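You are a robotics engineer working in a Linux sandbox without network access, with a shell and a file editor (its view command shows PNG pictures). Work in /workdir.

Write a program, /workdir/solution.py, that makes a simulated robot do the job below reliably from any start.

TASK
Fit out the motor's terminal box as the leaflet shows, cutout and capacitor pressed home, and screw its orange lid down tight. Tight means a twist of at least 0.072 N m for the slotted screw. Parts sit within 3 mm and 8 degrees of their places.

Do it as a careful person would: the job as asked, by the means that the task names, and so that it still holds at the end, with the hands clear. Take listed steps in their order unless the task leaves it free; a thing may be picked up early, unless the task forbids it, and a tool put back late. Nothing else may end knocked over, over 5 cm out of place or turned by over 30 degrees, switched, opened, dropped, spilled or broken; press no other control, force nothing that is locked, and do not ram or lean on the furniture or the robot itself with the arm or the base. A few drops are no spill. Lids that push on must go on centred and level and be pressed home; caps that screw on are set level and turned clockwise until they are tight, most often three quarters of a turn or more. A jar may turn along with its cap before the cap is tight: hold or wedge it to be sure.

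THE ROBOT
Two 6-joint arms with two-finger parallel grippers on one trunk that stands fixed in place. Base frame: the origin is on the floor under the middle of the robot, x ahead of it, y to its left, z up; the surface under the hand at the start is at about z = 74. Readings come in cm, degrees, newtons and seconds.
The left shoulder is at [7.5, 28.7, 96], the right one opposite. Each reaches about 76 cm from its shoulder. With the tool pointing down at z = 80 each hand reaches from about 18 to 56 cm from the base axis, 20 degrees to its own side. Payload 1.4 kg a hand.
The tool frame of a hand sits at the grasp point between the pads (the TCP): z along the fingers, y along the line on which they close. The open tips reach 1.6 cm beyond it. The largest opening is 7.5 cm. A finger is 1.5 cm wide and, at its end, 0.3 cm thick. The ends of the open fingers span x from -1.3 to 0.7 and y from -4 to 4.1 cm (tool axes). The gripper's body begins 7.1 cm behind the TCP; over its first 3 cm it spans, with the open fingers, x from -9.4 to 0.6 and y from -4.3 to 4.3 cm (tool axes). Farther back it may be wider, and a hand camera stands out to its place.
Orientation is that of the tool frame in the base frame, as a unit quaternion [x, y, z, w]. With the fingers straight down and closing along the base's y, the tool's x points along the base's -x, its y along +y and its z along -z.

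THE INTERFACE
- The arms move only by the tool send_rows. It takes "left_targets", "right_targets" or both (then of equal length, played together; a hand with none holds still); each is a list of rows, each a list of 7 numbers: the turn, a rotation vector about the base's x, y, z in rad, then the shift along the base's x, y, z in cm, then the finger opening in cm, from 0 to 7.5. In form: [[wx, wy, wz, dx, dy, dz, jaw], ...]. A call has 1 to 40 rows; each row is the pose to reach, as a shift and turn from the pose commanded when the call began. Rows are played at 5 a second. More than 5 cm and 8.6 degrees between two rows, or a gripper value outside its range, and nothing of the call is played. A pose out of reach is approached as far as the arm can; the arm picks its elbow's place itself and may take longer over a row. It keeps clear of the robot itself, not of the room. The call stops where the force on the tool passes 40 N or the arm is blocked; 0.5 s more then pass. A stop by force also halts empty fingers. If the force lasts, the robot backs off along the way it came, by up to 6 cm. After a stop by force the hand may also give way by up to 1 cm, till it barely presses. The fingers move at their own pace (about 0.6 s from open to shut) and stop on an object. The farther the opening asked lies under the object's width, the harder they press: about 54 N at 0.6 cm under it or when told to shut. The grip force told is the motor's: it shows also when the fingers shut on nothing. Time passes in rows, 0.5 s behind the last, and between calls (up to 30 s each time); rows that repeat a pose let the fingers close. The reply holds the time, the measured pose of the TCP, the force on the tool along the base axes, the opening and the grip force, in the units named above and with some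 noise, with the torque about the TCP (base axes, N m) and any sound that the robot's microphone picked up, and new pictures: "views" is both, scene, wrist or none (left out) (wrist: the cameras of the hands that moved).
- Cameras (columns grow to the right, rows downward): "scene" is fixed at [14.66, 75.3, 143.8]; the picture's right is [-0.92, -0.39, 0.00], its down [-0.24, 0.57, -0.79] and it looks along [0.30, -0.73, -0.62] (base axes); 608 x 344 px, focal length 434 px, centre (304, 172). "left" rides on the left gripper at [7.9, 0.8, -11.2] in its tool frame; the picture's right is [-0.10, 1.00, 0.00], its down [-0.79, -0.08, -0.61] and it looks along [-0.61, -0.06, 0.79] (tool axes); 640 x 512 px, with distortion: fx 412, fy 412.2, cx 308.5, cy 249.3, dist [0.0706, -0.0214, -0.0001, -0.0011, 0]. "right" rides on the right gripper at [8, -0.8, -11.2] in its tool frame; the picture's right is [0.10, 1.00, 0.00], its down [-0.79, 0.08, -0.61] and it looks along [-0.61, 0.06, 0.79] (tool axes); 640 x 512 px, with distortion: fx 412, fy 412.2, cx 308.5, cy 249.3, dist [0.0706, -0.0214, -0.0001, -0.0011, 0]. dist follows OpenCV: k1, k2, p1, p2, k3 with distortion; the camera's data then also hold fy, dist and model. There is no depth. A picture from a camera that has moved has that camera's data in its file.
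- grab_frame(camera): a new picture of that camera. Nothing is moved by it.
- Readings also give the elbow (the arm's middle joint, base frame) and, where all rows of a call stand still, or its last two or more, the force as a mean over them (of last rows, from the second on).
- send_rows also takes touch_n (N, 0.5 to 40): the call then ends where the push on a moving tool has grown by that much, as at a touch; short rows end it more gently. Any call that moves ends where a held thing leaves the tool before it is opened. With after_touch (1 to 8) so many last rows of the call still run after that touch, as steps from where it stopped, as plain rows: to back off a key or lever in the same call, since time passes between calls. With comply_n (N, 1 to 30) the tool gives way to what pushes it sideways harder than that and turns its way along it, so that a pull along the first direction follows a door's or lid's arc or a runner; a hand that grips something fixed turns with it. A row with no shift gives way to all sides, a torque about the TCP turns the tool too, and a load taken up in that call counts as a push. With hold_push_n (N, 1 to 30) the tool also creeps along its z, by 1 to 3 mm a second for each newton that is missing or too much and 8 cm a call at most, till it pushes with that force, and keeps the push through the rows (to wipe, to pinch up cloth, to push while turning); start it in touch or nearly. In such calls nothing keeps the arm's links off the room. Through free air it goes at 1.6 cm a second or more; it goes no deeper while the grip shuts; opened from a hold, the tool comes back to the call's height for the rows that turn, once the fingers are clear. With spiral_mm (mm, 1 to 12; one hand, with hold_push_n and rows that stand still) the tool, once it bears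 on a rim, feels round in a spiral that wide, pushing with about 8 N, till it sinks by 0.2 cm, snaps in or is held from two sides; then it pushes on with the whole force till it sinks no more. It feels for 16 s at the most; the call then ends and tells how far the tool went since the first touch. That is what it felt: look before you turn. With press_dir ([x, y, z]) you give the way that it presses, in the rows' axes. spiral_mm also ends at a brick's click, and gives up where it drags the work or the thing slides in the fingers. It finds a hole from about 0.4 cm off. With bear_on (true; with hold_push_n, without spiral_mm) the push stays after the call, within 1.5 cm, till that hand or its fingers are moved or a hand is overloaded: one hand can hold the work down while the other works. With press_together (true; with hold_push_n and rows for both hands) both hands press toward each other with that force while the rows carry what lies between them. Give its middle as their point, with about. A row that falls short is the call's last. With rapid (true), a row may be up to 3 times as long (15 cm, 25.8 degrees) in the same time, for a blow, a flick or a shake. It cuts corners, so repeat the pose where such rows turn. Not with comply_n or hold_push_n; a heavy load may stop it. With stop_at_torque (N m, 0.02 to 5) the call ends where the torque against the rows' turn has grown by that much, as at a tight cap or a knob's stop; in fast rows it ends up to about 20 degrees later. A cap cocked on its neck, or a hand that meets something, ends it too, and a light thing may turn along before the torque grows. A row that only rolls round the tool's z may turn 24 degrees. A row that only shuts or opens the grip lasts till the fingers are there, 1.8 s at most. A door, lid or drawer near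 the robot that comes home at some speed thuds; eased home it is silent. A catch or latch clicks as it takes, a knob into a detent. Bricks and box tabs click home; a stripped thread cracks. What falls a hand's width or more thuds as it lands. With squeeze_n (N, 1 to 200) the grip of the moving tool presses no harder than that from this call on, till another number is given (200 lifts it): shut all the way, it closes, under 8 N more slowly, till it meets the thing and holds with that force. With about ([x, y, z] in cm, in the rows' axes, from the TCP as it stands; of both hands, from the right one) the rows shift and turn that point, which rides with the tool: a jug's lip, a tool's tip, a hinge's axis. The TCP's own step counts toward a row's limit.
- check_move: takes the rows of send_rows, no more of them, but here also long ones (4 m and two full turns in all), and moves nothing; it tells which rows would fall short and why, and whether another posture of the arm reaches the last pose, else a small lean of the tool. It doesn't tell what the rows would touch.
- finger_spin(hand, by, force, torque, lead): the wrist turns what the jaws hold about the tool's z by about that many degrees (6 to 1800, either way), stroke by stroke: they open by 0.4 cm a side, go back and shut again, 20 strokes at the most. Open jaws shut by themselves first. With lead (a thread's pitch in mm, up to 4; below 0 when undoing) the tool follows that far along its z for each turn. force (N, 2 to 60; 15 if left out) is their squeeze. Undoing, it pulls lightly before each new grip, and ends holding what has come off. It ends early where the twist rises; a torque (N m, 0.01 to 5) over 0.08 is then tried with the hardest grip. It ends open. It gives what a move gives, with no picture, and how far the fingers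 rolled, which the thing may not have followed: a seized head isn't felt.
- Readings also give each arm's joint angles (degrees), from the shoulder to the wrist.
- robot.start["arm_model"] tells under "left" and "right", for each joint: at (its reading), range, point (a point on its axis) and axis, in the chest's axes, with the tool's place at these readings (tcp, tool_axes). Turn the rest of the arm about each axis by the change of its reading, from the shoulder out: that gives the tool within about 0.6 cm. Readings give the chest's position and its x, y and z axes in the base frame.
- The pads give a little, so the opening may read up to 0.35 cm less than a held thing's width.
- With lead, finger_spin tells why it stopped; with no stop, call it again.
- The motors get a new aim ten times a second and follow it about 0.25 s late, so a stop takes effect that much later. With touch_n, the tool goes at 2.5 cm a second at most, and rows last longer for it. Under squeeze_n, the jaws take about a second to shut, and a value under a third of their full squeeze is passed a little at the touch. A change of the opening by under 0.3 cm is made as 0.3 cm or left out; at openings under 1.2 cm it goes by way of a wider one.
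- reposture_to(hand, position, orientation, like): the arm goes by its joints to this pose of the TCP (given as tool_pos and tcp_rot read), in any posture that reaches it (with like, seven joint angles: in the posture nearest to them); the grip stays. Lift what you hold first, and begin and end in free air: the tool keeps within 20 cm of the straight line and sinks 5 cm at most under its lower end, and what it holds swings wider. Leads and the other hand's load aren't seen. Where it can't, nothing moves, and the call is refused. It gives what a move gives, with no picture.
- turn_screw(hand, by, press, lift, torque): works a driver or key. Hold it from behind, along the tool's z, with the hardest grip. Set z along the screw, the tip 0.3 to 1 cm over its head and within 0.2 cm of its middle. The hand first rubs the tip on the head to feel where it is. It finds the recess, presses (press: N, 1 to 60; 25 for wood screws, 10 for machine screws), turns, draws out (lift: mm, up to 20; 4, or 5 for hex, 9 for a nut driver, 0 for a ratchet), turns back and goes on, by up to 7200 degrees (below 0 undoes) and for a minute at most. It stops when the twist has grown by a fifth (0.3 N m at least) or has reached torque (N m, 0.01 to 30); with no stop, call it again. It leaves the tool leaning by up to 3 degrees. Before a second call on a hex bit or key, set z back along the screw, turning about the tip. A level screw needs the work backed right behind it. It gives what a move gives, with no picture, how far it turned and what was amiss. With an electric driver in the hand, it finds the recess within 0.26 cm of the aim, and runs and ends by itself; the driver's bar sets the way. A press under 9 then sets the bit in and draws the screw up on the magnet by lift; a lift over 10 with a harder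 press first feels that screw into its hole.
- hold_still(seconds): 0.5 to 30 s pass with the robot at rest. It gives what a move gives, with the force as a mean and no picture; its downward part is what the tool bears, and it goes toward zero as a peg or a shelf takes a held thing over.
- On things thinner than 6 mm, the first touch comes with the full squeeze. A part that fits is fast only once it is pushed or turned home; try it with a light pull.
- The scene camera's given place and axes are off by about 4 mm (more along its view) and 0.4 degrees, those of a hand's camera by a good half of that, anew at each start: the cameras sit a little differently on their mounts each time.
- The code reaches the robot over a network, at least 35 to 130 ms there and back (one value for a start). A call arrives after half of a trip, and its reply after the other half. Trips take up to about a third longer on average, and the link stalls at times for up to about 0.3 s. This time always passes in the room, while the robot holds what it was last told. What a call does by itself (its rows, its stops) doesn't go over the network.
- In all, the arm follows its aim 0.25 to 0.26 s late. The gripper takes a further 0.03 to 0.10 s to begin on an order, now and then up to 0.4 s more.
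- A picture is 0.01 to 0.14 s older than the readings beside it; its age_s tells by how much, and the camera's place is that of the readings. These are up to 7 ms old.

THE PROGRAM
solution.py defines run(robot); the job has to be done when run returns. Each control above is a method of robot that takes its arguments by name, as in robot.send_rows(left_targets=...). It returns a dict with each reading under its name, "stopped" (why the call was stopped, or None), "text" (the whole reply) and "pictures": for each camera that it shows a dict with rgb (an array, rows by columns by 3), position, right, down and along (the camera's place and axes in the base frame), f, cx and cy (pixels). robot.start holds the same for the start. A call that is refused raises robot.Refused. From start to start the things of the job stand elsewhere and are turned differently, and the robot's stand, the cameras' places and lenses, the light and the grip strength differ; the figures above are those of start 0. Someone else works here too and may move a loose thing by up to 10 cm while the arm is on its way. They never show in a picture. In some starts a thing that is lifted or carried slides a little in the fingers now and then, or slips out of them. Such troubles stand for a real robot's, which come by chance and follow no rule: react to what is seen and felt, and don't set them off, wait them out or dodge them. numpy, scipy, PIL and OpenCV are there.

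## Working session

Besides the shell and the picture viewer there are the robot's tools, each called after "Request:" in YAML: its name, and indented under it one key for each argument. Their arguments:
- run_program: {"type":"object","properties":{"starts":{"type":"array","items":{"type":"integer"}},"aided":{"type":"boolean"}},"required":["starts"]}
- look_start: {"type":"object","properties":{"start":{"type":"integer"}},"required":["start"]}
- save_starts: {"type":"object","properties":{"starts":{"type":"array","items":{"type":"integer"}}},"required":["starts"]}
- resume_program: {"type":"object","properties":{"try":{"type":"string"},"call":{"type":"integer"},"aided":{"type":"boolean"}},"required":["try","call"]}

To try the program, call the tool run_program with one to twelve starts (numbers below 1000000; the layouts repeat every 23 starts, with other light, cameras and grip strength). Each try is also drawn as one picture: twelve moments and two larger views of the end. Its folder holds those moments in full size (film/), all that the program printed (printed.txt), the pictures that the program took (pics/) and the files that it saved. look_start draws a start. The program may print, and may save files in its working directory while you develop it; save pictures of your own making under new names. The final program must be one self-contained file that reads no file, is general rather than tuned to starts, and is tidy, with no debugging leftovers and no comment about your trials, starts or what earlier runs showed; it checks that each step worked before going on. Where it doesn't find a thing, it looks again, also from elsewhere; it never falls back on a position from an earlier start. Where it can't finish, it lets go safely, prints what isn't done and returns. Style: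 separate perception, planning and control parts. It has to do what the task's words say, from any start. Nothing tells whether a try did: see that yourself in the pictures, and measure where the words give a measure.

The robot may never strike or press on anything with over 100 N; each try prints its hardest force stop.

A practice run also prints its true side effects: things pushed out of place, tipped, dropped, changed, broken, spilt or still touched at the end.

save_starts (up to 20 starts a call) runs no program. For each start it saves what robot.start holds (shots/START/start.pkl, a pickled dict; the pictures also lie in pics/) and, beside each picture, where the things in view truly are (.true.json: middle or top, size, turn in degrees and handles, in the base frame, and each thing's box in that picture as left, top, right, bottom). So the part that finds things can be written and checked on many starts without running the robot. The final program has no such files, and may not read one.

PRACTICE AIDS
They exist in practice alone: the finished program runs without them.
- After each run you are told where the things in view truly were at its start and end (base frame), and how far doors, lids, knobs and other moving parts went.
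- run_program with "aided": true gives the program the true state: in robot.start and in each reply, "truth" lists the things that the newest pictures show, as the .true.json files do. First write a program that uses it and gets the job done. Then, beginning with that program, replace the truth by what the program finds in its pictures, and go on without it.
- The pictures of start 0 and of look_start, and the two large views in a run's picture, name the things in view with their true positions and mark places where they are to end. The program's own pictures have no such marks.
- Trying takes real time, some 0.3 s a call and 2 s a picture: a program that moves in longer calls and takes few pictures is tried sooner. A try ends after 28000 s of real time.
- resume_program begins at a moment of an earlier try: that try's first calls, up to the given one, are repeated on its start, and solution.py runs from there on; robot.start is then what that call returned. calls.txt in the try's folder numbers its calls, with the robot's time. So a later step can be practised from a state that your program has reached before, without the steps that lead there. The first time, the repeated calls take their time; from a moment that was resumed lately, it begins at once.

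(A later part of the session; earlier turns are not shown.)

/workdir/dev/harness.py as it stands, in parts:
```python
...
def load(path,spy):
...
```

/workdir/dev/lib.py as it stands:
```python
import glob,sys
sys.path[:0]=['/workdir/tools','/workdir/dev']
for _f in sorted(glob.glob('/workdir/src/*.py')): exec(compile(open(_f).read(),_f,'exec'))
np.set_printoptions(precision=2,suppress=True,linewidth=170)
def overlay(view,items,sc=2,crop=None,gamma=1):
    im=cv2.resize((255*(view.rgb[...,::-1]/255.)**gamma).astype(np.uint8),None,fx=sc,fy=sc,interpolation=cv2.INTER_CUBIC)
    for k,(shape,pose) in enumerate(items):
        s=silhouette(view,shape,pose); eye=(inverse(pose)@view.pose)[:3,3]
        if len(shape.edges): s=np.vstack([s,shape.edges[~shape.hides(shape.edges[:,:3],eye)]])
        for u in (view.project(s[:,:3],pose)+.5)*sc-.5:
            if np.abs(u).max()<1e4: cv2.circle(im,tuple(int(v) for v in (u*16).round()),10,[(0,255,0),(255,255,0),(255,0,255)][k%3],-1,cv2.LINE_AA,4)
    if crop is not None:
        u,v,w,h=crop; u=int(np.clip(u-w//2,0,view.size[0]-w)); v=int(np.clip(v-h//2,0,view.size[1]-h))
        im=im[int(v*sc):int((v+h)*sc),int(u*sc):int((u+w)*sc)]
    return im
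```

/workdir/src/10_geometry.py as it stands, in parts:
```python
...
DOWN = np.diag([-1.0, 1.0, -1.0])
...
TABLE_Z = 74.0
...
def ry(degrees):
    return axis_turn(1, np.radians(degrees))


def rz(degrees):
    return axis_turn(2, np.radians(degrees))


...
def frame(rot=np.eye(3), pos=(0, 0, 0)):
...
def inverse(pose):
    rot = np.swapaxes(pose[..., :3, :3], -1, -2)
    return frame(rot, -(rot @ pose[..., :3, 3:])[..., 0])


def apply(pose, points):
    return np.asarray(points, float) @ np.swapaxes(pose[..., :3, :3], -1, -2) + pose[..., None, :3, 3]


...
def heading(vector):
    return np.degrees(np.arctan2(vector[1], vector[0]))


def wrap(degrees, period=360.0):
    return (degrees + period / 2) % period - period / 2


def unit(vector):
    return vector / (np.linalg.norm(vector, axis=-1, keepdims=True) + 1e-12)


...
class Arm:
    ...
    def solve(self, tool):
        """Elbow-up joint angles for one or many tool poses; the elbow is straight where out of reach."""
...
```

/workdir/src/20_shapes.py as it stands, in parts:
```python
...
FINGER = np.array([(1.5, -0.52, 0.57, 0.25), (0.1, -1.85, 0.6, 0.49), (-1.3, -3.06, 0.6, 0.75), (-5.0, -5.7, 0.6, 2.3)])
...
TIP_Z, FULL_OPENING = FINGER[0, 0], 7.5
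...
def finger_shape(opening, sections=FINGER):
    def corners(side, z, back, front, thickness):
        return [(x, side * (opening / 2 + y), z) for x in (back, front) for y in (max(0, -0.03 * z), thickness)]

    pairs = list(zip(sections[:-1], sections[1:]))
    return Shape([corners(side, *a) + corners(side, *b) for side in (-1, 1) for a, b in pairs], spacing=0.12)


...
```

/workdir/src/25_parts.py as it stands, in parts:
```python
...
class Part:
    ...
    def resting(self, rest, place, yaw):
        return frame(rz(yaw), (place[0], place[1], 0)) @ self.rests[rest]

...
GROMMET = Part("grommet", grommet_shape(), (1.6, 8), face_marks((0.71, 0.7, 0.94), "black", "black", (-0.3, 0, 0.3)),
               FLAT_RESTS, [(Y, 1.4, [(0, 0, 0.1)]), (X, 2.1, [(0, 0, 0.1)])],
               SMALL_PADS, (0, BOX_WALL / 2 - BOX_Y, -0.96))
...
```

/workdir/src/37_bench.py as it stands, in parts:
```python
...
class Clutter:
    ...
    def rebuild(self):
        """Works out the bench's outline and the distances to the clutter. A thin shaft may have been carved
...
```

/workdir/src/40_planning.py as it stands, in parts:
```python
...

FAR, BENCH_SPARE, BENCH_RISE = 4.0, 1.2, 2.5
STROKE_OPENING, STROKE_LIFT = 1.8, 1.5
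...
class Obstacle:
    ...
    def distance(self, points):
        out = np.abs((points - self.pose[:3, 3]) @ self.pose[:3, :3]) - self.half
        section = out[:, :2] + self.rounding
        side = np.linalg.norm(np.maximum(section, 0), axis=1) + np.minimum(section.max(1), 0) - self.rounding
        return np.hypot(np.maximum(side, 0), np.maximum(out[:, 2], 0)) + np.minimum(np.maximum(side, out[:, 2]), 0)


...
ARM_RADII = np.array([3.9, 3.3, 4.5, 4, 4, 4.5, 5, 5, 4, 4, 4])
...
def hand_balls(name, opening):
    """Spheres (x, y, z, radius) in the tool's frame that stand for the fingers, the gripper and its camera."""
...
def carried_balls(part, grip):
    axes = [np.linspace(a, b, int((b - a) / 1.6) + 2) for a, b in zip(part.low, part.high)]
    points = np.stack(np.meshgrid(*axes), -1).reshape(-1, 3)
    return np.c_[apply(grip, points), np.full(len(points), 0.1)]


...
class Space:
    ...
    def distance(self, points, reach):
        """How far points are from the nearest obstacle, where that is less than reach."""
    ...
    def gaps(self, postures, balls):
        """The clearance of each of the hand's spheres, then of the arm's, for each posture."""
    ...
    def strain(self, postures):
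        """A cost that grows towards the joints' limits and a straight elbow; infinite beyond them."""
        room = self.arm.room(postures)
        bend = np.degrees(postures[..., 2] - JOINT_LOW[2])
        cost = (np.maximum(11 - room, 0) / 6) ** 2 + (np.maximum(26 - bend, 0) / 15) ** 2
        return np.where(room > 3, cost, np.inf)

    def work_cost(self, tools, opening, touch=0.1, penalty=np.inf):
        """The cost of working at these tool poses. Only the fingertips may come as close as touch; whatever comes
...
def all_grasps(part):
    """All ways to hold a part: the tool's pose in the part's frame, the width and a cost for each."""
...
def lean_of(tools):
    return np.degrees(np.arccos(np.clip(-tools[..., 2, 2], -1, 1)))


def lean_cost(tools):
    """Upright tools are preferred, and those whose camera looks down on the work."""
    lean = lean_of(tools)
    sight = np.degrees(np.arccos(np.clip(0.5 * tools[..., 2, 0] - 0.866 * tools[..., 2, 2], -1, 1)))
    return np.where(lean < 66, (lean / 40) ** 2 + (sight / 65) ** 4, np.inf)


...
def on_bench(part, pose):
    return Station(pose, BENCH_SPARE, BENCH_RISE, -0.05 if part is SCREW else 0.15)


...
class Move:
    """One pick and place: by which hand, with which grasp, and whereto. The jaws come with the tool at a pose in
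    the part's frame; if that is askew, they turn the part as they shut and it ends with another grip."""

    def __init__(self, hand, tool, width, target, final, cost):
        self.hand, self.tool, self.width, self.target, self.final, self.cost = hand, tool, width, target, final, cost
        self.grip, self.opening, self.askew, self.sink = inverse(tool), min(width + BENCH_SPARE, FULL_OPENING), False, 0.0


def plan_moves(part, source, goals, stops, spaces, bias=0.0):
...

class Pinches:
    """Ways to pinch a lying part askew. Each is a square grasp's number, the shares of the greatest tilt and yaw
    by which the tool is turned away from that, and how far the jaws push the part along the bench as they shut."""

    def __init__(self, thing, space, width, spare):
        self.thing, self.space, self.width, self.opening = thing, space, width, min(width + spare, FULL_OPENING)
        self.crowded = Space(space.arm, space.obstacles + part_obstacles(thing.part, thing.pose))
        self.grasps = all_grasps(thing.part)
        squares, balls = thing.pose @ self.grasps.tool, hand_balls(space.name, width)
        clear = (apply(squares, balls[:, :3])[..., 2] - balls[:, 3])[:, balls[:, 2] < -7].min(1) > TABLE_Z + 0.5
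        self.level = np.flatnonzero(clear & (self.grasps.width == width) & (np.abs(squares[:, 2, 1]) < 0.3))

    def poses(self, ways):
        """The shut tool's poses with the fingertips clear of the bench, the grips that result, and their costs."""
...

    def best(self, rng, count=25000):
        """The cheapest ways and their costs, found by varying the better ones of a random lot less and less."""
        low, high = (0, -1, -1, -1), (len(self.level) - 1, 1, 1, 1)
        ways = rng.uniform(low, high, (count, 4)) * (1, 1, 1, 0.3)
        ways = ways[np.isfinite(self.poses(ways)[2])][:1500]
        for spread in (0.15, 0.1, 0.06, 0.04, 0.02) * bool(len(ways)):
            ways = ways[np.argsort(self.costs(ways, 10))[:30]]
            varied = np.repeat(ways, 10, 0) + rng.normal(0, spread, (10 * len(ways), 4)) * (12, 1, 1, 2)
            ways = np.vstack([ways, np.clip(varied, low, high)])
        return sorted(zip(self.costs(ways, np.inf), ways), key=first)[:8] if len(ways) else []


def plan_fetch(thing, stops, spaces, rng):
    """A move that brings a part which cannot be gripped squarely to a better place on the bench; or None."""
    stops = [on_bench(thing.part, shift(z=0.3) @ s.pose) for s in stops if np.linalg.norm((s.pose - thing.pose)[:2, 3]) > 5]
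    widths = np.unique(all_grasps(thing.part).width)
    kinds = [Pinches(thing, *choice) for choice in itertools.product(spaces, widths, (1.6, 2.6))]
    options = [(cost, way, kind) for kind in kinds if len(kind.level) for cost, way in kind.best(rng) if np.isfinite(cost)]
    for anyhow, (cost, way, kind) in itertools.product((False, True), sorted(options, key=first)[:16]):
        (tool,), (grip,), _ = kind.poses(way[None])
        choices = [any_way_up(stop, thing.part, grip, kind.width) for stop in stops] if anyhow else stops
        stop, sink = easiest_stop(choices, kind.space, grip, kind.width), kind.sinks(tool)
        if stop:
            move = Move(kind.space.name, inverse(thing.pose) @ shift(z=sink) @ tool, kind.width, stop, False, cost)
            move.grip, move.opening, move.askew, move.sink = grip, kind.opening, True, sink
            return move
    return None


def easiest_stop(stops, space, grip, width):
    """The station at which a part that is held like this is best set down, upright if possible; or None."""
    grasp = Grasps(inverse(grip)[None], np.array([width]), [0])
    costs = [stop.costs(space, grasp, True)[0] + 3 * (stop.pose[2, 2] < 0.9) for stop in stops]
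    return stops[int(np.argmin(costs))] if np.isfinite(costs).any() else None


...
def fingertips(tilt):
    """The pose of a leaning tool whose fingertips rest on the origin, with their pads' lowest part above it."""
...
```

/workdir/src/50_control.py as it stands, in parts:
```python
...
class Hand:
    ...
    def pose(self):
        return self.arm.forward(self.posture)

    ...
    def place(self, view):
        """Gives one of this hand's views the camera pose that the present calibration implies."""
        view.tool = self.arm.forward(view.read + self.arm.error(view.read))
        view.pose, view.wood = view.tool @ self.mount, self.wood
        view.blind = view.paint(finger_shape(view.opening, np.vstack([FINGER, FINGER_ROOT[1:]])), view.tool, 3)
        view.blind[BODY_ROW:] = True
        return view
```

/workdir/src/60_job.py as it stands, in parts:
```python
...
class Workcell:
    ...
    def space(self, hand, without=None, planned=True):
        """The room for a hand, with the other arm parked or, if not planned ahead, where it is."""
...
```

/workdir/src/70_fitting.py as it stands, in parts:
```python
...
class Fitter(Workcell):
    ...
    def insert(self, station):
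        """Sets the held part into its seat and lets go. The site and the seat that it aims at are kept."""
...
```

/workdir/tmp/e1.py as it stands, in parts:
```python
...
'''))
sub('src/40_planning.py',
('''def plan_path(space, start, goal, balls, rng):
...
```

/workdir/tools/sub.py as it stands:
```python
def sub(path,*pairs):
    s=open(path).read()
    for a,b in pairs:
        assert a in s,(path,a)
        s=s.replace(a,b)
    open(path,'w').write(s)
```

```bash
cd /workdir && sed -n 200,421p src/37_bench.py; cat dev/full.py
```

```text
def marks_score(view, part, pose):
    """How well the picture's colours agree with the part's white, black and brass faces, from -1 to 1."""
    if not part.marks:
        return 0.6
    points, normals, colours = (np.array(column) for column in zip(*part.marks))
    eye = (inverse(pose) @ view.pose)[:3, 3]
    facing = np.sum(unit(eye - points) * normals, 1)
    pixels = view.project(points, pose)
    weight = np.clip(2.5 * facing - 0.8, 0, 1) * view.sees(pixels) * ~part.shape.hides(points, eye, 0.06)
    around = pixels[:, None] + np.vstack([np.zeros(2), CORNERS]) * 0.1 * view.focal[0] / np.linalg.norm(eye)
    light = ramp(sample(tones(view).light, around).max(1), 0.75, 1.15)
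    warm = ramp(sample(tones(view).warm, around).max(1), 0.45, 0.8)
    brass = sample(tones(view).brass, around).max(1)
    shades = {"white": light * (1 - warm), "black": (1 - light) * (1 - brass), "brass": np.maximum(brass, light * warm)}
    agree = np.select([colours == name for name in shades], list(shades.values()))
    return np.sum(weight * (2 * agree - 1)) / (weight.sum() + 0.5)


def part_region(view, part):
    if part is LID:
        return redness(view)
    return np.maximum(tones(view).grey, tones(view).brass) if part is CUTOUT else tones(view).grey


def rough_matches(view, part, poses, reach, hidden):
    """A score for each pose of a resting part, and the pose moved by up to reach cm to where it matches best."""
    vote = np.where(hidden, 0, 2 * part_region(view, part) - 1).astype(np.float32)
    pixels = int(reach * view.focal[0] / np.linalg.norm(poses[0][:3, 3] - view.pose[:3, 3])) + 1
    matches = [cover_score(view, part.shape, pose, vote, pixels) for pose in poses]
    return np.array([score + 0.25 * marks_score(view, part, pose) for score, pose in matches]), [m[1] for m in matches]


def refine_resting(view, part, pose, hidden):
    """The exact fit of a resting part from a rough pose."""
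    prior = turned_belief(pose[:3, :3], (0.5, 0.5, 15), (1, 1, 0.2))
    fit = fit_shape(view, part.shape, pose, prior, (6, 4, 3), part_region(view, part), hidden)
    return fit_shape(view, part.shape, fit.pose, prior, (3, 2, 2), None, hidden, pose)


class Thing:
    """A part as it lies on the bench; the lead is that of its score over any other way to lie."""

    def __init__(self, part, rest, pose, score=1.0, lead=1.0):
        self.part, self.rest, self.score, self.lead = part, rest, score, lead
        self.pose = part.resting(rest, pose[:3, 3], heading((pose @ inverse(part.rests[rest]))[:3, 0]))

    def on_box(self):
        return self.pose[2, 3] > RIM_Z - BOX_HEIGHT

    def shows_as(self, spot):
        near = np.linalg.norm((spot.place - self.pose[:3, 3])[:2]) < 1.6 + self.part.radius / 3
        return near and self.part.areas[0] < spot.area < self.part.areas[1]


def wood_around(view, part, pose, hidden):
    """The share of bare wood in a ring around a part's outline."""
    scale = view.focal[0] / np.linalg.norm(pose[:3, 3] - view.pose[:3, 3])
    ring = view.paint(part.shape, pose, int(0.8 * scale)) & ~view.paint(part.shape, pose, int(0.35 * scale)) & ~hidden
    return tones(view).wood[ring].sum() / (ring.sum() + 1.0)


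def recognise(spots, part, box):
    """The part's best match to some spots of one thing, judged by all of them and fitted to the first."""
    ways = [(rest, yaw) for rest in range(len(part.rests)) for yaw in range(0, part.yaw_range(rest), 12)]
    scores, matches = np.array([-0.04 * (rest > 0) for rest, _ in ways]), []
    for spot in spots:
        place = spot.view.on_level(spot.view.project([spot.place]), part.rests[0][2, 3])[0]
        hidden = off_bench(spot.view, box)
        poses = [part.resting(rest, place, yaw) for rest, yaw in ways]
        score, moved = rough_matches(spot.view, part, poses, 0.3 + part.radius / 3, hidden)
        scores += spot.clearness * score / sum(s.clearness for s in spots)
        matches.append((moved, hidden))
    best = int(scores.argmax())
    rest, yaw = ways[best]
    rivals = [s for s, (r, y) in zip(scores, ways) if r != rest or abs(wrap(y - yaw, part.yaw_range(r))) > 40]
    pose = refine_resting(spots[0].view, part, matches[0][0][best], matches[0][1]).pose
    alone = ramp(wood_around(spots[0].view, part, pose, matches[0][1]), 0.1, 0.5)
    return Thing(part, rest, pose, alone * scores[best], scores[best] - max(rivals))


def assign(groups, wanted, box):
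    """The things that these groups of spots most likely are, as many of the wanted parts as can be found."""
    groups = [group for group in groups if group[0].clearness > 0.17]
    merit, things = np.zeros((len(groups), len(wanted))), {}
    for row, group in enumerate(groups):
        support = min(1.0, 2 * sum(spot.clearness for spot in group)) ** 0.5
        for part in set(wanted):
            if part.areas[0] < group[0].area < part.areas[1]:
                things[row, part] = recognise(group[:4], part, box)
                merit[row, [w is part for w in wanted]] = max(support * things[row, part].score - 0.45, 0)
    return [things[row, wanted[k]] for row, k in zip(*linear_sum_assignment(-merit)) if merit[row, k] > 0]


def stands_out(view, part, pose):
    """How much a part's outline sets off its colour from the surroundings, and how sharp it is; each up to 1."""
    inner, outer = view.paint(part.shape, pose), view.paint(part.shape, pose, 5)
    inside, ring = (part_region(view, part)[mask & ~view.blind] for mask in (inner, outer & ~inner))
    pixels, normals = pixels_and_normals(view, silhouette(view, part.shape, pose), pose)
    sharp = ramp(find_edges(view.image, pixels, normals, 1.5)[1], 4, 30)[view.sees(pixels)]
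    return inside.sum() / (len(inside) + 9) - ring.sum() / (len(ring) + 1), sharp.sum() / (len(sharp) + 4)


def refit_resting(view, part, pose, prior, reach):
    """The best of several fits of a part near a pose on the bench, by its edges or by its colour; None if none
    matches. Bare metal may show only one of the two."""
    shifted = best_shift(view, part.shape, pose, reach)
    shifted[:3, 3] = view.on_level(view.project(shifted[None, :3, 3]), pose[2, 3])[0]
    covering = rough_matches(view, part, [pose], reach, view.blind)[1][0]
    fits = [fit_shape(view, part.shape, start, prior, (5, 3, 2, 2), anchor=pose) for start in (pose, shifted, covering)]
    if part is SCREW:
        fits.append(fit_shape(view, part.shape, covering, prior, (4, 3, 2), part_region(view, part), anchor=pose))
    scores = [fit.share / 2 + sum(stands_out(view, part, fit.pose)) - 0.2 if part is SCREW else fit.share for fit in fits]
    return fits[int(np.argmax(scores))].pose if max(scores) > 0.55 else None


def find_again(view, thing):
    """The exact pose of a thing in a close picture that should show it; None if it is not there."""
    prior = turned_belief(thing.pose[:3, :3], (0.5, 0.5, 8), (0.6, 0.6, 0.4))
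    seen = refit_resting(view, thing.part, thing.pose, prior, 1.4)
    if seen is None or angle_between(seen, thing.pose) > 15:
        return None
    return frame(Thing(thing.part, thing.rest, seen).pose[:3, :3], seen[:3, 3])


def find_at_fingertips(view, thing):
    """The pose of a thing on the bench in a picture taken with the fingertips resting on that. Where it doesn't
    stand out, it is taken to be on the line of sight to where it was last seen."""
    level = lowest_point(view.tool, view.opening) - 0.055
    height = thing.part.rests[thing.rest][2, 3] + level - TABLE_Z
    start = frame(thing.pose[:3, :3], view.on_level(view.project(thing.pose[None, :3, 3]), height)[0])
    seen = refit_resting(view, thing.part, start, turned_belief(start[:3, :3], (0.3, 0.3, 4), (0.4, 0.4, 0.005)), 1.2)
    return start if seen is None else seen


@functools.lru_cache(maxsize=2)
def bare_metal(view):
    return np.minimum(tones(view).grey, 1 - redness(view))


def fit_screw(view, shape, start, prior, reaches, **options):
    """The fit of a screw or of its head, whose share also counts how much of the head shows bare metal."""
    fit = fit_shape(view, shape, start, prior, reaches, **options)
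    head = view.paint(HEAD, fit.pose) & ~view.blind
    fit.share = (fit.share + min(bare_metal(view)[head].sum() / (0.7 * head.sum() + 1), 1)) / 2
    return fit


def find_seated(view, part, pose, screens):
    """The pose of a part that should be at a pose, if the picture shows it there or close by; else None."""
    fitter = fit_screw if part is SCREW else fit_shape
    starts = [pose, best_shift(view, part.shape, pose, 0.8, screens)]
    fits = [fitter(view, part.shape, s, belief(4, 0.3), (5, 3, 2, 2), anchor=pose, screens=screens) for s in starts]
    fit = max(fits, key=lambda f: f.share)
    return fit.pose if fit.share > 0.55 else None


def track_box(view, shape, known, prior, screens, wide):
    """The fit of the open or closed box near a known pose. Long edges can hold a fit that is off along them, so
    it is also tried from beside; a poor one, or a wide search, from farther off and turned."""

    def best_from(starts):
        return max((fit_shape(view, shape, s, prior, (7, 5, 3, 2, 2), screens=screens) for s in starts), key=lambda f: f.share)

    fit = best_from([known, best_shift(view, shape, known, 1.2, screens)])
    if fit.share < 0.88:
        beside = best_from(fit.pose @ shift(*step * way) for step in (-0.7, -0.35, 0.35, 0.7) for way in (X, Y))
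        fit = beside if beside.share > fit.share + 0.03 else fit
    if fit.share < (0.8 if wide else 0.7):
        turns, reach = (np.arange(-30, 31, 3), 11) if wide else (np.arange(-7.5, 8, 2.5), 2)
        pushed = best_from(best_shift(view, shape, known @ frame(rz(turn)), reach, screens) for turn in turns)
        fit = pushed if pushed.share > max(fit.share + 0.12, 0.66) and pushed.count > 60 else fit
    return fit


def lid_on_box(view, box):
    """The lid's pose in the box's frame, from a picture that shows a wall under it; None if it shows none."""
    starts = [best_shift(view, LID.shape, box @ frame(tilt), 1.2) for tilt in (np.eye(3), rx(3), rx(-3), ry(3), ry(-3))]
    lid = max((fit_shape(view, LID.shape, s, belief(3, 0.7), (8, 5, 3, 2, 2)) for s in starts), key=lambda f: f.share)
    under, screens = frame(box[:3, :3], lid.pose[:3, 3]), [(LID.shape, lid.pose)]
    starts = [under, best_shift(view, WALLS, under, 0.8, screens)]
    fits = [fit_shape(view, WALLS, s, belief(0.6, (0.15, 0.4, 0.3)), (5, 3, 2, 2), anchor=under, screens=screens) for s in starts]
    walls = max(fits, key=lambda f: f.share)
    clear = min(lid.share, walls.share) > 0.78 and walls.information[4, 4] > 0.03**-2
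    return inverse(walls.pose) @ lid.pose if clear else None


def head_height(view, hole, screens):
    """How high a screw's head stands over its hole; None if the picture shows none."""
    prior = belief(0.3, (0.05, 0.05, 0.2))
    fits = [fit_screw(view, HEAD, hole @ shift(z=z), prior, (4, 3, 2, 2), screens=screens) for z in (0.0, 0.2, 0.4, 0.6)]
    fit = max(fits, key=lambda f: f.share)
    return (inverse(hole) @ fit.pose)[2, 3] if fit.share > 0.7 else None


def fit_held_screw(view, grip, along_sight, screens):
    """A screw is too small for its distance or its lean to be measured: it is only moved across the line of sight."""
    prior = turned_belief(along_sight.T @ grip[:3, :3], (0.5, 0.03, 0.5), (0.15, 0.04, 0.01))
    starts = [view.tool @ shift(*along_sight @ (x, 0, 0)) @ grip for x in (0, -0.25, 0.25, -0.5, 0.5, -0.75, 0.75)]
    starts += [fit_shape(view, SCREW.shape, s, prior, (5, 3, 2), bare_metal(view), screens=screens).pose for s in starts[:3]]
    fits = [fit_screw(view, SCREW.shape, start, prior, (3, 2, 2), screens=screens) for start in starts]
    most, known = max(fit.count for fit in fits) + 1, starts[0][:3, 3]
    return max(fits, key=lambda fit: fit.share + 0.4 * fit.count / most - 0.4 * np.linalg.norm(fit.pose[:3, 3] - known))


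def fit_held(view, part, grip, screens=()):
    """The fit of a part in the fingers. Where it no longer matches the known grip, it has slid or turned. Its size
    in the picture tells how far away it is."""
    along_sight = ry(heading((grip - inverse(view.tool) @ view.pose)[[2, 0], 3]))
    if part is SCREW:
        return fit_held_screw(view, grip, along_sight, screens)
    prior = turned_belief(along_sight.T @ grip[:3, :3], 0.5, (0.15, 0.04, 0.15))
    fits = [fit_shape(view, part.shape, view.tool @ grip, prior, (4, 3, 2, 2), screens=screens)]
    if fits[0].share < 0.8:
        prior = turned_belief(along_sight.T @ grip[:3, :3], (1.5, 8, 1.5), (0.3, 0.04, 0.3))
        slides = [along_sight @ (x, 0, z) for x in (-0.4, 0, 0.4) for z in ((0, 0.4, 0.8) if part is LID else (0,))]
        slides += [-drop * view.tool[2, :3] * (1, 0, 1) for drop in (0.5, 1.0, 1.5, 2.0) if drop < part.radius / 2]
        turned = [frame(ry(turn)) @ shift(z=-1) @ grip for turn in ((-30, -15, 15, 30) if part is LID else (-15, 15))]
        for start in [shift(*slide) @ grip for slide in slides] + [shift(z=1) @ t for t in turned]:
            fits.append(fit_shape(view, part.shape, view.tool @ start, prior, (10, 7, 4, 3, 2, 2), screens=screens))
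    return max(fits, key=lambda fit: fit.share + 0.1 * (fit is fits[0]))
import builtins, io
LOG=open('log.txt','w',buffering=1); say=builtins.print
def logprint(*a,**k):
    k.pop('file',None); k.pop('flush',None); say(*a,file=LOG,**k)
from tracer import *
import tracer, harness
for m in (lib,tracer,harness): m.print=logprint
print=logprint
def stamp(): return f'[{S.spy.n} t={S.spy.t:.0f}]'
def near(part,p):
    t=sorted(S.spy.true(KEY[part]),key=lambda t:np.linalg.norm(np.array(t['centre'][:2])-p[:2]))
    return t and (np.round(t[0]['centre'],1).tolist(),t[0]['tilt'],t[0]['yaw'])
after(Hand,'dip',lambda r,h,p,hi,lo:None)
def on_plan(mv,c,th,goals):
    if mv is None: return print(stamp(),'PLAN none',th.part.name,th.pose[:2,3])
    T=th.pose@mv.tool
    print(stamp(),'PLAN',th.part.name,th.pose[:2,3],'rest',th.rest,f'score {th.score:.2f}',mv.hand,'final' if mv.final else f'stop {mv.target.pose[:2,3]}',f'lean {lean(T)} cost {mv.cost:.1f}',f'ASKEW tilt {np.degrees(np.arcsin(T[2,1])):.0f} yaw {wrap(heading(T[:3,1])-heading((th.pose@inverse(mv.grip))[:3,1])):.0f} o {mv.opening:.1f}' if mv.askew else '','true',near(th.part,th.pose[:3,3]))
after(Fitter,'plan',on_plan)
def on_tips(r,v,t):
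    print('  tips',None if r is None else apply(inverse(v.tool),[r[:3,3]])[0])
    save_overlay(f'{S.spy.n}_tips',v,[(t.part.shape,t.pose if r is None else r)],t.pose[:3,3],160,3)
after(lib,'find_at_fingertips',on_tips)
after(Fitter,'target',lambda r,c,mv,g:print('  grip change',tw(c.load.grip@inverse(mv.grip))[:3].round(),(c.load.grip-mv.grip)[:3,3],'goal' if r else 'NO GOAL'))
after(Fitter,'centre_capacitor',lambda r,c,s:print(stamp(),'centred'))
after(Fitter,'put_down',lambda r,c,s=None:print(stamp(),'put down',c.loose[-1].pose[:2,3]))
after(Fitter,'press_home',lambda r,c,p,s:print(stamp(),'pressed',r))
after(Workcell,'inspect',lambda r,c,t:r or print(stamp(),'LOST',t.part.name,t.pose[:2,3],near(t.part,t.pose[:3,3])))
after(Workcell,'take_stock',lambda r,c,g,w:print(stamp(),'stock',[(t.part.name[-5:],t.pose[:2,3].round().tolist()) for t in r]))
after(Covering,'set_on',lambda r,A,t:print('  on',tw(inverse(A.site.pose@A.seat)@A.hand.pose@A.load.grip)))
after(Covering,'offset',lambda r,A:print('  lid off',r))
def on_seated(r,v,part,pose,screens):
    print(stamp(),'seated',None if r is None else tw(inverse(pose)@r),truth(part))
    save_overlay(f'{S.spy.n}_seated',v,[(part.shape,pose if r is None else r)],pose[:3,3],200,2)
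after(lib,'find_seated',on_seated)
def on_side(r,v,lid):
    print(stamp(),'lid_on_box',None if r is None else tw(r),truth(LID)); save_overlay(f'{S.spy.n}_side',v,[(LID.shape,lid)]+([(WALLS,lid@inverse(r))] if r is not None else []))
after(lib,'lid_on_box',on_side)
def on_head(r,v,hole,scr):
    print(stamp(),'head',r,truth(SCREW)); save_overlay(f'{S.spy.n}_head',v,[(HEAD,hole@shift(z=r or 0))],hole[:3,3],120,3)
after(lib,'head_height',on_head)
after(Driver,'take_hold',lambda r,d:print(f' {S.spy.n} hold',d.miss(),d.hand.opening,f'{d.site.fit.share:.2f}',end=''))
after(Driver,'stroke',lambda r,d:print(' ->',r,[(t[2],int(t[4])) for t in truth(SCREW)]))
after(lib,'plan_strokes',lambda r,*a:print(stamp(),'STROKES',r and (r[0],5*len(r[1]),lean(r[1][0]))))
after(Hand,'look',lambda v,h:setattr(v,'call',S.spy.n))
REC=open('records.pkl','wb')
def record(name):
    f=getattr(lib,name)
    def g(*a):
        b=io.BytesIO(); Light(b).dump((a,S.spy.truth)); pickle.dump((name,S.spy.n,b.getvalue()),REC); REC.flush()
        return f(*a)
    setattr(lib,name,g)
for _n in ('find_at_fingertips','lid_on_box','find_seated','head_height','find_again','fit_held'): record(_n)
TROUBLES=[]
_init=Trouble.__init__
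def tinit(s,*a):
    _init(s,*a); print(stamp(),'TROUBLE',*a); TROUBLES.append(f'{S.spy.n}:{str(a[0])[:44]}')
    if hasattr(S,'view'): cv2.imwrite(f'{S.spy.n}_trouble.jpg',S.view.rgb[...,::-1])
Trouble.__init__=tinit
def checkpoint(c,spy,name):
    c.truth=[t for t in [*getattr(c,'truth',[]),*spy.all.values()] if name=='survey' or 'motor' in t['name']]
    if name!='survey': c.views=list(c.lenses().values()); c.sightings={}
    dump(c,spy,name)
def run(robot,stop=99):
    try:
        spy,c=revive(robot); out=[]; t0=time.process_time()
        for k,(name,step,needed) in enumerate(c.steps()):
            if k<c.done or k>=stop: continue
            print(stamp(),'=====',name)
            try: step(); out.append(f'{k}:{spy.t:.0f}')
            except Trouble as e:
                out.append(f'FAIL {name}: {e}'); c.withdraw()
                if needed: break
            c.done=k+1; checkpoint(c,spy,'survey' if k==0 else f's{k}')
        c.withdraw()
    except Exception: say(traceback.format_exc(limit=-3))
    say(' '.join(out),f'cpu {time.process_time()-t0:.0f}'); say(len(TROUBLES),TROUBLES[:8]); spy.save()
```

```bash
cd /workdir && cat tools/sub.py && python - <<'E'
import sys; sys.path.insert(0,'tools')
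from sub import sub
sub('src/40_planning.py',
('''class Pinches:
    """Ways to pinch a lying part askew. Each is a square grasp's number, the shares of the greatest tilt and yaw
    by which the tool is turned away from that, and how far the jaws push the part along the bench as they shut."""

    def __init__(self, thing, space, width, spare):
''','''def cheapest_ways(kind, ways, rng):
    """The cheapest ways of a kind and their costs, found by varying the better ones of a lot less and less."""
    ways = ways[np.isfinite(kind.poses(ways)[2])][:1500]
    for spread in (0.15, 0.1, 0.06, 0.04, 0.02) * bool(len(ways)):
        ways = ways[np.argsort(kind.costs(ways, 10))[:30]]
        varied = np.repeat(ways, 10, 0) + rng.normal(0, spread, (10 * len(ways), len(kind.steps))) * kind.steps
        ways = np.vstack([ways, np.clip(varied, *kind.bounds)])
    best = sorted(zip(kind.costs(ways, np.inf), ways), key=first)[:8] if len(ways) else []
    return [(cost, way, kind) for cost, way in best if np.isfinite(cost)]


class Pinches:
    """Ways to pinch a lying part askew. Each is a square grasp's number, the shares of the greatest tilt and yaw
    by which the tool is turned away from that, and how far the jaws push the part along the bench as they shut."""

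    steps = (12, 1, 1, 2)

    def __init__(self, thing, space, width, spare):
'''),
('''(np.abs(squares[:, 2, 1]) < 0.3))
''','''(np.abs(squares[:, 2, 1]) < 0.3))
        self.bounds = (0, -1, -1, -1), (len(self.level) - 1, 1, 1, 1)
'''),
('''    def best(self, rng, count=25000):
        """The cheapest ways and their costs, found by varying the better ones of a random lot less and less."""
        low, high = (0, -1, -1, -1), (len(self.level) - 1, 1, 1, 1)
        ways = rng.uniform(low, high, (count, 4)) * (1, 1, 1, 0.3)
        ways = ways[np.isfinite(self.poses(ways)[2])][:1500]
        for spread in (0.15, 0.1, 0.06, 0.04, 0.02) * bool(len(ways)):
            ways = ways[np.argsort(self.costs(ways, 10))[:30]]
            varied = np.repeat(ways, 10, 0) + rng.normal(0, spread, (10 * len(ways), 4)) * (12, 1, 1, 2)
            ways = np.vstack([ways, np.clip(varied, low, high)])
        return sorted(zip(self.costs(ways, np.inf), ways), key=first)[:8] if len(ways) else []
''','''    def best(self, rng):
        return cheapest_ways(self, rng.uniform(*self.bounds, (25000, 4)) * (1, 1, 1, 0.3), rng) if len(self.level) else []
'''),
('''    options = [(cost, way, kind) for kind in kinds if len(kind.level) for cost, way in kind.best(rng) if np.isfinite(cost)]
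''','''    options = [option for kind in kinds for option in kind.best(rng)]
'''),
('''def easiest_stop(''','''class Rakes:
    """Ways to rake a part along the bench with the shut fingertips. Each is the number of one of the given shifts,
    the tool's turn (about the vertical, down from it and about itself), and its height as a share of the greatest."""

    steps = (6, 60, 40, 60, 2)

    def __init__(self, thing, space, shifts, efforts):
        self.space, self.shifts, self.efforts = space, np.array(shifts), np.array(efforts)
        self.body, self.centre = apply(thing.pose, thing.part.shape.points) - thing.pose[:3, 3], thing.pose[:3, 3]
        self.top = min(self.centre[2] + self.body[:, 2].max() - TABLE_Z, 3.0)
        self.bounds = (0, -200, 0, -200, 0), (len(shifts) - 0.01, 200, 66, 200, 1)

    def poses(self, ways):
        """The tool's poses just behind the part, the shifts from there on, and their costs."""
        chosen, (around, lean, roll, height) = ways[:, 0].astype(int), ways[:, 1:].T
        tools, ahead = frame(rz(around) @ ry(lean) @ rz(roll) @ DOWN), unit(self.shifts[chosen])
        tools[:, 2, 3] = height * max(self.top - 0.9, 0) - apply(tools, finger_shape(0).points)[..., 2].min(1)
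        balls = hand_balls(self.space.name, 0)
        centres = apply(tools, balls[:, :3])
        lead = np.where(centres[..., 2] - balls[:, 3] < self.top, np.einsum("nbi,ni->nb", centres, ahead) + balls[:, 3], -99)
        touching = lead > lead.max(1, keepdims=True) - 0.4
        contact = np.einsum("nbi,nb->ni", centres, touching / touching.sum(1, keepdims=True))
        behind = RAKE_GAP - (ahead @ self.body.T).min(1) + lead.max(1) - np.sum(contact * ahead, 1)
        tools[:, :3, 3] += (self.centre - contact - behind[:, None] * ahead) * (1, 1, 0) + TABLE_Z * Z
        cost = self.efforts[chosen] + contact[:, 2] + 2 * height - 2 * np.abs(np.sum(tools[:, :3, 1] * ahead, 1))
        return tools, self.shifts[chosen] + RAKE_GAP * ahead, cost + lean_cost(tools) / 2 + self.space.strain(self.space.arm.solve(tools))

    def costs(self, ways, penalty):
        tools, shifts, cost = self.poses(ways)
        for share, height in ((0, BENCH_RISE), (0, 0.3), (0.5, 0.3), (1, 0.3), (1, BENCH_RISE)):
            cost += self.space.work_cost(frame(pos=share * shifts + height * Z) @ tools, 0, 0.1, penalty) / 3
        return cost


def grip_chance(thing, place, spaces):
    """For which share of the turns that it may get a part can be gripped squarely at a place."""
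    stations = [on_bench(thing.part, thing.part.resting(thing.rest, place, yaw)) for yaw in range(0, 360, 52)]
    return np.mean([any(np.isfinite(s.costs(space, all_grasps(thing.part), True)).any() for space in spaces) for s in stations])


def plan_rake(thing, spaces, clutter, rng):
    """A move that rakes a part towards a free place at which it is easier to grip; or None."""
    here, body = thing.pose[:3, 3], apply(thing.pose, carried_balls(thing.part, np.eye(4))[:, :3]) + 0.3 * Z
    room, inland = spaces[0].distance(body, 2).min(), clutter.inland(here)
    shifts, efforts = [], []
    for ahead in rz(np.arange(0, 360, 20)) @ X:
        options = []
        for length in range(1, 14):
            if spaces[0].distance(body + length * ahead, 2).min() < min(room, 1.0) - 0.2:
                break
            if length % 3 == 1 and length > 1 and clutter.inland(here + length * ahead) >= min(inland, thing.part.radius + 4):
                options.append((0.3 * length + 8 * (1 - grip_chance(thing, here + length * ahead, spaces)), length))
        if options and min(options)[0] < 8.5:
            efforts.append(min(options)[0])
            shifts.append(min(options)[1] * ahead)
    kinds = [Rakes(thing, space, shifts, efforts) for space in spaces if shifts]
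    options = [option for kind in kinds for option in cheapest_ways(kind, rng.uniform(*kind.bounds, (12000, 5)), rng)]
    if not options:
        return None
    cost, way, kind = min(options, key=first)
    (tool,), (stroke,), _ = kind.poses(way[None])
    move = Move(kind.space.name, inverse(thing.pose) @ tool, 0.0, None, False, cost)
    move.opening, move.stroke = 0.0, stroke
    return move


def easiest_stop('''),
('FAR, BENCH_SPARE, BENCH_RISE = 4.0, 1.2, 2.5','FAR, BENCH_SPARE, BENCH_RISE, RAKE_GAP = 4.0, 1.2, 2.5, 0.7'),
('''    the part's frame; if that is askew, they turn the part as they shut and it ends with another grip."""
''','''    the part's frame; if that is askew, they turn the part as they shut and it ends with another grip. A move with
    a stroke doesn't grip at all, but rakes the part along the bench."""
'''),
('''min(width + BENCH_SPARE, FULL_OPENING), False, 0.0
''','''min(width + BENCH_SPARE, FULL_OPENING), False, 0.0
        self.stroke = None
'''))
E
cd dev; cat > t19.py <<'E'
from harness import *
def show(th,mv):
    if mv is None: return 'NONE'
    T=th.pose@mv.tool
    return f'{mv.hand} cost {mv.cost:.1f} stroke {mv.stroke} lean {lean_of(T):.0f} az {heading(T[:3,2]):.0f} tilt {np.degrees(np.arcsin(T[2,1])):.0f} tip {apply(T,[TIP_Z*Z])[0]-th.pose[:3,3]*(1,1,0)-TABLE_Z*Z}'
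if __name__=='__main__':
  c=load('/workdir/runs/070_start77/s3.ck',None); c.__class__=Job; c.clutter.rebuild()
  th=[t for t in c.loose if t.part is GROMMET][0]
  for p,yaw in (((60,1.8),88),((59.5,3.7),110),((60,0),70),((60,6),20),((59,9),0)):
    th.pose=GROMMET.resting(0,p,yaw); t0=time.time()
    for c.clutter.slack in (0,.7):
        mv=plan_rake(th,[c.space(h,th) for h in c.usable],c.clutter,c.rng); print(p,c.clutter.slack,show(th,mv),f'{time.time()-t0:.0f}s',flush=True)
E
timeout 550 python t19.py
```

```text
def sub(path,*pairs):
    s=open(path).read()
    for a,b in pairs:
        assert a in s,(path,a)
        s=s.replace(a,b)
    open(path,'w').write(s)
(60, 1.8) 0 NONE 9s
(60, 1.8) 0.7 NONE 18s
(59.5, 3.7) 0 NONE 10s
(59.5, 3.7) 0.7 NONE 20s
(60, 0) 0 NONE 9s
(60, 0) 0.7 NONE 18s
(60, 6) 0 NONE 10s
(60, 6) 0.7 NONE 20s
(59, 9) 0 NONE 10s
(59, 9) 0.7 NONE 20s
```

```bash
cd /workdir/dev; cat > t20.py <<'E'
from t19 import *
c=load('/workdir/runs/070_start77/s3.ck',None); c.__class__=Job; c.clutter.rebuild()
th=[t for t in c.loose if t.part is GROMMET][0]
th.pose=GROMMET.resting(0,(60,1.8),88)
orig=lib.cheapest_ways
def cw(kind,ways,rng):
    print(kind.space.name,[(int(heading(s)),round(np.linalg.norm(s)),round(e,1)) for s,e in zip(kind.shifts,kind.efforts)])
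    ways=ways[np.isfinite(kind.poses(ways)[2])][:1500]
    for spread in (0.15,0.1,0.06,0.04,0.02):
        ways = ways[np.argsort(kind.costs(ways, 10))[:30]]
        varied = np.repeat(ways, 10, 0) + rng.normal(0, spread, (10 * len(ways), len(kind.steps))) * kind.steps
        ways = np.vstack([ways, np.clip(varied, *kind.bounds)])
    cs=kind.costs(ways,10); 
    for k in np.argsort(cs)[[0,10,40]]:
        (T,),(s,),c0=kind.poses(ways[k][None]); B=np.vstack([hand_balls('right',0),np.zeros((10,4))])
        print(round(cs[k],1),c0,ways[k].round(1),s,'az',heading(T[:3,2]),'tip',apply(T,[TIP_Z*Z])[0],np.degrees(kind.space.arm.solve(T)).round())
        for share,h in ((0,2.5),(0,.3),(.5,.3),(1,.3),(1,2.5)):
            Q=kind.space.arm.solve(frame(pos=share*s+h*Z)@T)[None]; g=kind.space.gaps(Q,hand_balls(kind.space.name,0))[0]; j=(g-np.interp(B[:,2],(-7,-2,.5),(.6,.3,.1))).argmin(); print('   ',share,h,g[j].round(2),B[j],kind.space.strain(Q))
    return []
lib.cheapest_ways=cw
plan_rake(th,[c.space(h,th) for h in c.usable],c.clutter,c.rng)
E
timeout 550 python t20.py
```

```text
left [(40, 10, np.float64(7.6)), (80, 13, np.float64(8.5)), (-100, 10, np.float64(5.3)), (-80, 7, np.float64(6.7)), (-59, 10, np.float64(7.6))]
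23.7 [12.62] [   3.2  190.    53.9 -130.3    0.7] [ 1.34 -7.58  0.  ] az 9.951504450907748 tip [72.57 14.41 75.12] [-15.  70.  61.  -3.  20.  65.]
    0 2.5 0.69 [  8.57  -0.87 -12.     2.4 ] [0.]
    0 0.3 0.21 [0.44 0.14 1.37 0.14] [0.]
    0.5 0.3 0.23 [ -4.4   0.  -16.6   4. ] [0.]
    1 0.3 0.02 [0.44 0.14 1.37 0.14] [2.1]
    1 2.5 1.28 [ -4.4   0.  -16.6   4. ] [1.76]
24.0 [12.9] [   3.3  190.2   54.6 -130.3    0.8] [ 1.34 -7.58  0.  ] az 10.221709397810862 tip [72.57 14.48 75.25] [-15.  70.  62.  -4.  21.  65.]
    0 2.5 0.69 [  8.57  -0.87 -12.     2.4 ] [0.]
    0 0.3 0.32 [0.44 0.14 1.37 0.14] [0.]
    0.5 0.3 0.07 [ -4.4   0.  -16.6   4. ] [0.]
    1 0.3 0.05 [0. 0. 0. 0.] [1.3]
    1 2.5 1.13 [ -4.4   0.  -16.6   4. ] [1.12]
24.5 [12.77] [   3.8  192.    55.4 -131.9    0.9] [ 1.34 -7.58  0.  ] az 11.978153268251555 tip [72.46 14.74 75.3 ] [-16.  70.  63.  -5.  22.  65.]
    0 2.5 0.69 [  8.57  -0.87 -12.     2.4 ] [0.]
    0 0.3 0.44 [0.44 0.14 1.37 0.14] [0.]
    0.5 0.3 -0.18 [ -4.4   0.  -16.6   4. ] [0.]
    1 0.3 -0.02 [0. 0. 0. 0.] [1.]
    1 2.5 0.89 [ -4.4   0.  -16.6   4. ] [0.89]
right [(40, 10, np.float64(7.6)), (80, 13, np.float64(8.5)), (-100, 10, np.float64(5.3)), (-80, 7, np.float64(6.7)), (-59, 10, np.float64(7.6))]
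37.7 [10.] [   2.8 -120.2   50.5  139.9    0.9] [ -1.86 -10.54   0.  ] az 59.82407418186196 tip [61.11  5.08 75.32] [ 24.  79.  38.  18.  27. -16.]
    0 2.5 -2.01 [  8.57  -0.87 -12.     2.4 ] [0.61]
    0 0.3 -1.69 [  8.57  -0.87 -12.     2.4 ] [0.6]
    0.5 0.3 0.38 [-0.5  3.3 -8.5  1.9] [0.]
    1 0.3 1.24 [-0.51 -1.11 -4.8   1.39] [0.]
    1 2.5 3.1 [-0.51 -1.11 -4.8   1.39] [0.]
38.8 [11.52] [   4.6 -118.8   51.9  133.5    1. ] [ 5.35 -9.27  0.  ] az 61.16672575030393 tip [59.17  4.67 75.43] [ 24.  72.  54.   8.  29. -21.]
    0 2.5 -2.04 [-0.5  3.3 -8.5  1.9] [0.]
    0 0.3 -2.06 [-0.5  1.1 -8.5  1.9] [0.]
    0.5 0.3 0.88 [  8.57  -0.87 -12.     2.4 ] [0.05]
    1 0.3 0.94 [-0.5 -3.3 -8.5  1.9] [2.33]
    1 2.5 3.14 [-0.5 -3.3 -8.5  1.9] [2.36]
39.4 [10.85] [   3.2 -117.9   49.1  139.7    0.8] [ 1.34 -7.58  0.  ] az 62.119629416305855 tip [60.15  5.1  75.23] [ 24.  79.  38.  20.  28. -13.]
    0 2.5 -1.98 [-0.5  3.3 -8.5  1.9] [0.63]
    0 0.3 -1.39 [-0.5  3.3 -8.5  1.9] [0.6]
    0.5 0.3 -0.58 [-0.5  3.3 -8.5  1.9] [0.13]
    1 0.3 1.43 [-0.5 -3.3 -8.5  1.9] [0.02]
    1 2.5 3.39 [-0.5  3.3 -8.5  1.9] [0.03]
```

```bash
cd /workdir/dev; cat > t21.py <<'E'
from t19 import *
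c=load('/workdir/runs/070_start77/s3.ck',None); c.__class__=Job; c.clutter.rebuild()
th=[t for t in c.loose if t.part is GROMMET][0]
rng=np.random.default_rng(0)
for h in c.usable:
  sp=c.space(h,th); balls=hand_balls(h.name,0); m=np.r_[balls[:,2]<0,np.ones(len(ARM_RADII)-1,bool)]
  def clear(w,p):
    R=rz(w[:,0])@ry(w[:,1])@rz(w[:,2])@DOWN; T=frame(R,p-R@(TIP_Z*Z)); Q=sp.arm.solve(T); ok=(sp.arm.room(Q)>3)&(abs(w[:,1])<82); out=np.full(len(w),-9.)
    if ok.any(): out[ok]=sp.gaps(Q[ok],balls)[:,m].min(1)
    return out
  print(h.name)
  for y in (8,6,4,2,0):
    row=[]
    for x in (58,59,60,61,62):
        p=np.array([x,y,75.0]); w=rng.uniform((-180,20,-180),(180,82,180),(5000,3))
        for s in (12,8,5,3,2):
            w=w[np.argsort(-clear(w,p))[:30]]; w=np.vstack([w,np.repeat(w,8,0)+rng.normal(0,s,(240,3))*(1,.6,1.5)])
        cl=clear(w,p); k=cl.argmax(); row.append(f'{cl[k]:5.1f}[{wrap(w[k,0]+180):4.0f},{w[k,1]:2.0f},{wrap(w[k,2]):4.0f}]')
    print(y,' '.join(row),flush=True)
E
timeout 570 python t21.py
```

```text
left
8   0.2[ -83,44, -98]   0.6[ -79,45,-109]   1.0[ -77,44,-116]   1.2[ -74,44,-124]   1.5[ -70,44,-129]
6   0.1[ -85,54, -98]   0.3[ -82,55,-105]   0.7[ -80,54,-113]   0.9[ -78,53,-122]   1.2[ -76,53,-129]
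4  -0.3[ -87,69, -99]  -0.0[ -86,68,-108]  -0.0[ -83,63,-118]   0.2[ -79,56,-134]   0.4[ -78,55,-141]
2  -1.2[ -89,67,-118]  -1.0[ -87,64,-130]  -0.8[ -83,55,-142]  -0.3[ -81,56,-147]  -0.1[ -76,50,-160]
0  -1.8[ -89,67,-129]  -1.5[ -86,62,-139]  -1.1[ -84,59,-148]  -0.6[ -81,56,-154]  -0.3[ -78,53,-162]
right
8  -1.5[  81,75,  99]  -1.2[  79,74, 105]  -1.0[  76,73, 109]  -1.0[  71,67, 122]  -1.1[  65,62, 136]
6  -1.0[  82,71,  97]  -0.9[  80,72, 104]  -0.7[  77,69, 114]  -0.8[  72,63, 129]  -0.6[  68,59, 139]
4   0.0[  82,67,  97]   0.2[  80,67, 104]   0.3[  77,67, 109]   0.3[  74,66, 114]   0.2[  69,60, 127]
2   0.6[  82,64,  98]   1.0[  80,63, 112]   1.2[  77,61, 115]   1.0[  73,60, 121]   0.9[  69,57, 128]
0   0.8[  79,52, 106]   1.2[  75,50, 111]   1.4[  73,51, 130]   1.4[  69,51, 132]   1.5[  67,51, 137]
```

```bash
cd /workdir && python - <<'E'
import re
s=open('src/40_planning.py').read()
a=s.index('class Rakes:'); b=s.index('def grip_chance')
s=s[:a]+'''class Rakes:
    """Ways to rake a part along the bench with the shut fingertips. Each is the number of one of the given shifts,
    the tool's turn (about the vertical, down from it and about itself), its height as a share of the greatest, and
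    the gap to the part that it starts with."""

    steps = (6, 50, 40, 60, 2, 2)

    def __init__(self, thing, space, shifts, efforts):
        self.space, self.shifts, self.efforts = space, np.array(shifts), np.array(efforts)
        self.body, self.centre = apply(thing.pose, thing.part.shape.points) - thing.pose[:3, 3], thing.pose[:3, 3]
        self.top = min(self.centre[2] + self.body[:, 2].max() - TABLE_Z, 3.0)
        self.bounds = (0, -200, 0, -200, 0, 0), (len(shifts) - 0.01, 200, 72, 200, 1, 0.8)

    def poses(self, ways):
        """The tool's poses just behind the part, the shifts from there on, and their costs."""
        chosen, (around, lean, roll, height, gap) = ways[:, 0].astype(int), ways[:, 1:].T
        tools, ahead = frame(rz(around) @ ry(lean) @ rz(roll) @ DOWN), unit(self.shifts[chosen])
        tools[:, 2, 3] = height * max(self.top - 0.7, 0) - apply(tools, finger_shape(0).points)[..., 2].min(1)
        fingers = apply(tools, resampled_edges(finger_shape(0)))
        lead = np.where(fingers[..., 2] < self.top, np.einsum("npi,ni->np", fingers, ahead), -99)
        touching = lead > lead.max(1, keepdims=True) - 0.4
        contact = np.einsum("npi,np->ni", fingers, touching / touching.sum(1, keepdims=True))
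        behind = gap - (ahead @ self.body.T).min(1) + lead.max(1) - np.sum(contact * ahead, 1)
        tools[:, :3, 3] += (self.centre - contact - behind[:, None] * ahead) * (1, 1, 0) + TABLE_Z * Z
        broadside = np.abs(np.sum(unit(tools[:, :2, 1]) * ahead[:, :2], 1))
        cost = self.efforts[chosen] + contact[:, 2] + 2 * height + 3 * (1 - gap) + 3 * (1 - broadside) + (lean / 55) ** 2
        return tools, self.shifts[chosen] + gap[:, None] * ahead, cost + self.space.strain(self.space.arm.solve(tools))

    def costs(self, ways, penalty):
        tools, shifts, cost = self.poses(ways)
        for share, height in ((0, BENCH_RISE), (0, 0.3), (0.5, 0.3), (1, 0.3), (1, BENCH_RISE)):
            cost += self.space.work_cost(frame(pos=share * shifts + height * Z) @ tools, 0, 0.1, penalty) / 3
        return cost


'''+s[b:]
s=s.replace("resampled_edges(finger_shape(0))","self.outline")
s=s.replace('''        self.bounds = (0, -200, 0, -200, 0, 0)''','''        depths = np.arange(TIP_Z, -2.5, -0.2)
        back, front, thick = (np.interp(-depths, -FINGER[:, 0], FINGER[:, k]) for k in (1, 2, 3))
        self.outline = np.vstack([np.c_[x, side * thick, depths] for x in (back, front) for side in (-1, 1)])
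        self.bounds = (0, -200, 0, -200, 0, 0)''')
s=s.replace("(12000, 5)","(15000, 6)").replace(', RAKE_GAP = 4.0, 1.2, 2.5, 0.7',' = 4.0, 1.2, 2.5')
open('src/40_planning.py','w').write(s)
E
cd dev; timeout 550 python t19.py
```

```text
(60, 1.8) 0 NONE 12s
(60, 1.8) 0.7 NONE 24s
(59.5, 3.7) 0 NONE 13s
(59.5, 3.7) 0.7 NONE 26s
(60, 0) 0 NONE 13s
(60, 0) 0.7 NONE 26s
(60, 6) 0 NONE 11s
(60, 6) 0.7 NONE 23s
(59, 9) 0 NONE 10s
(59, 9) 0.7 NONE 21s
```

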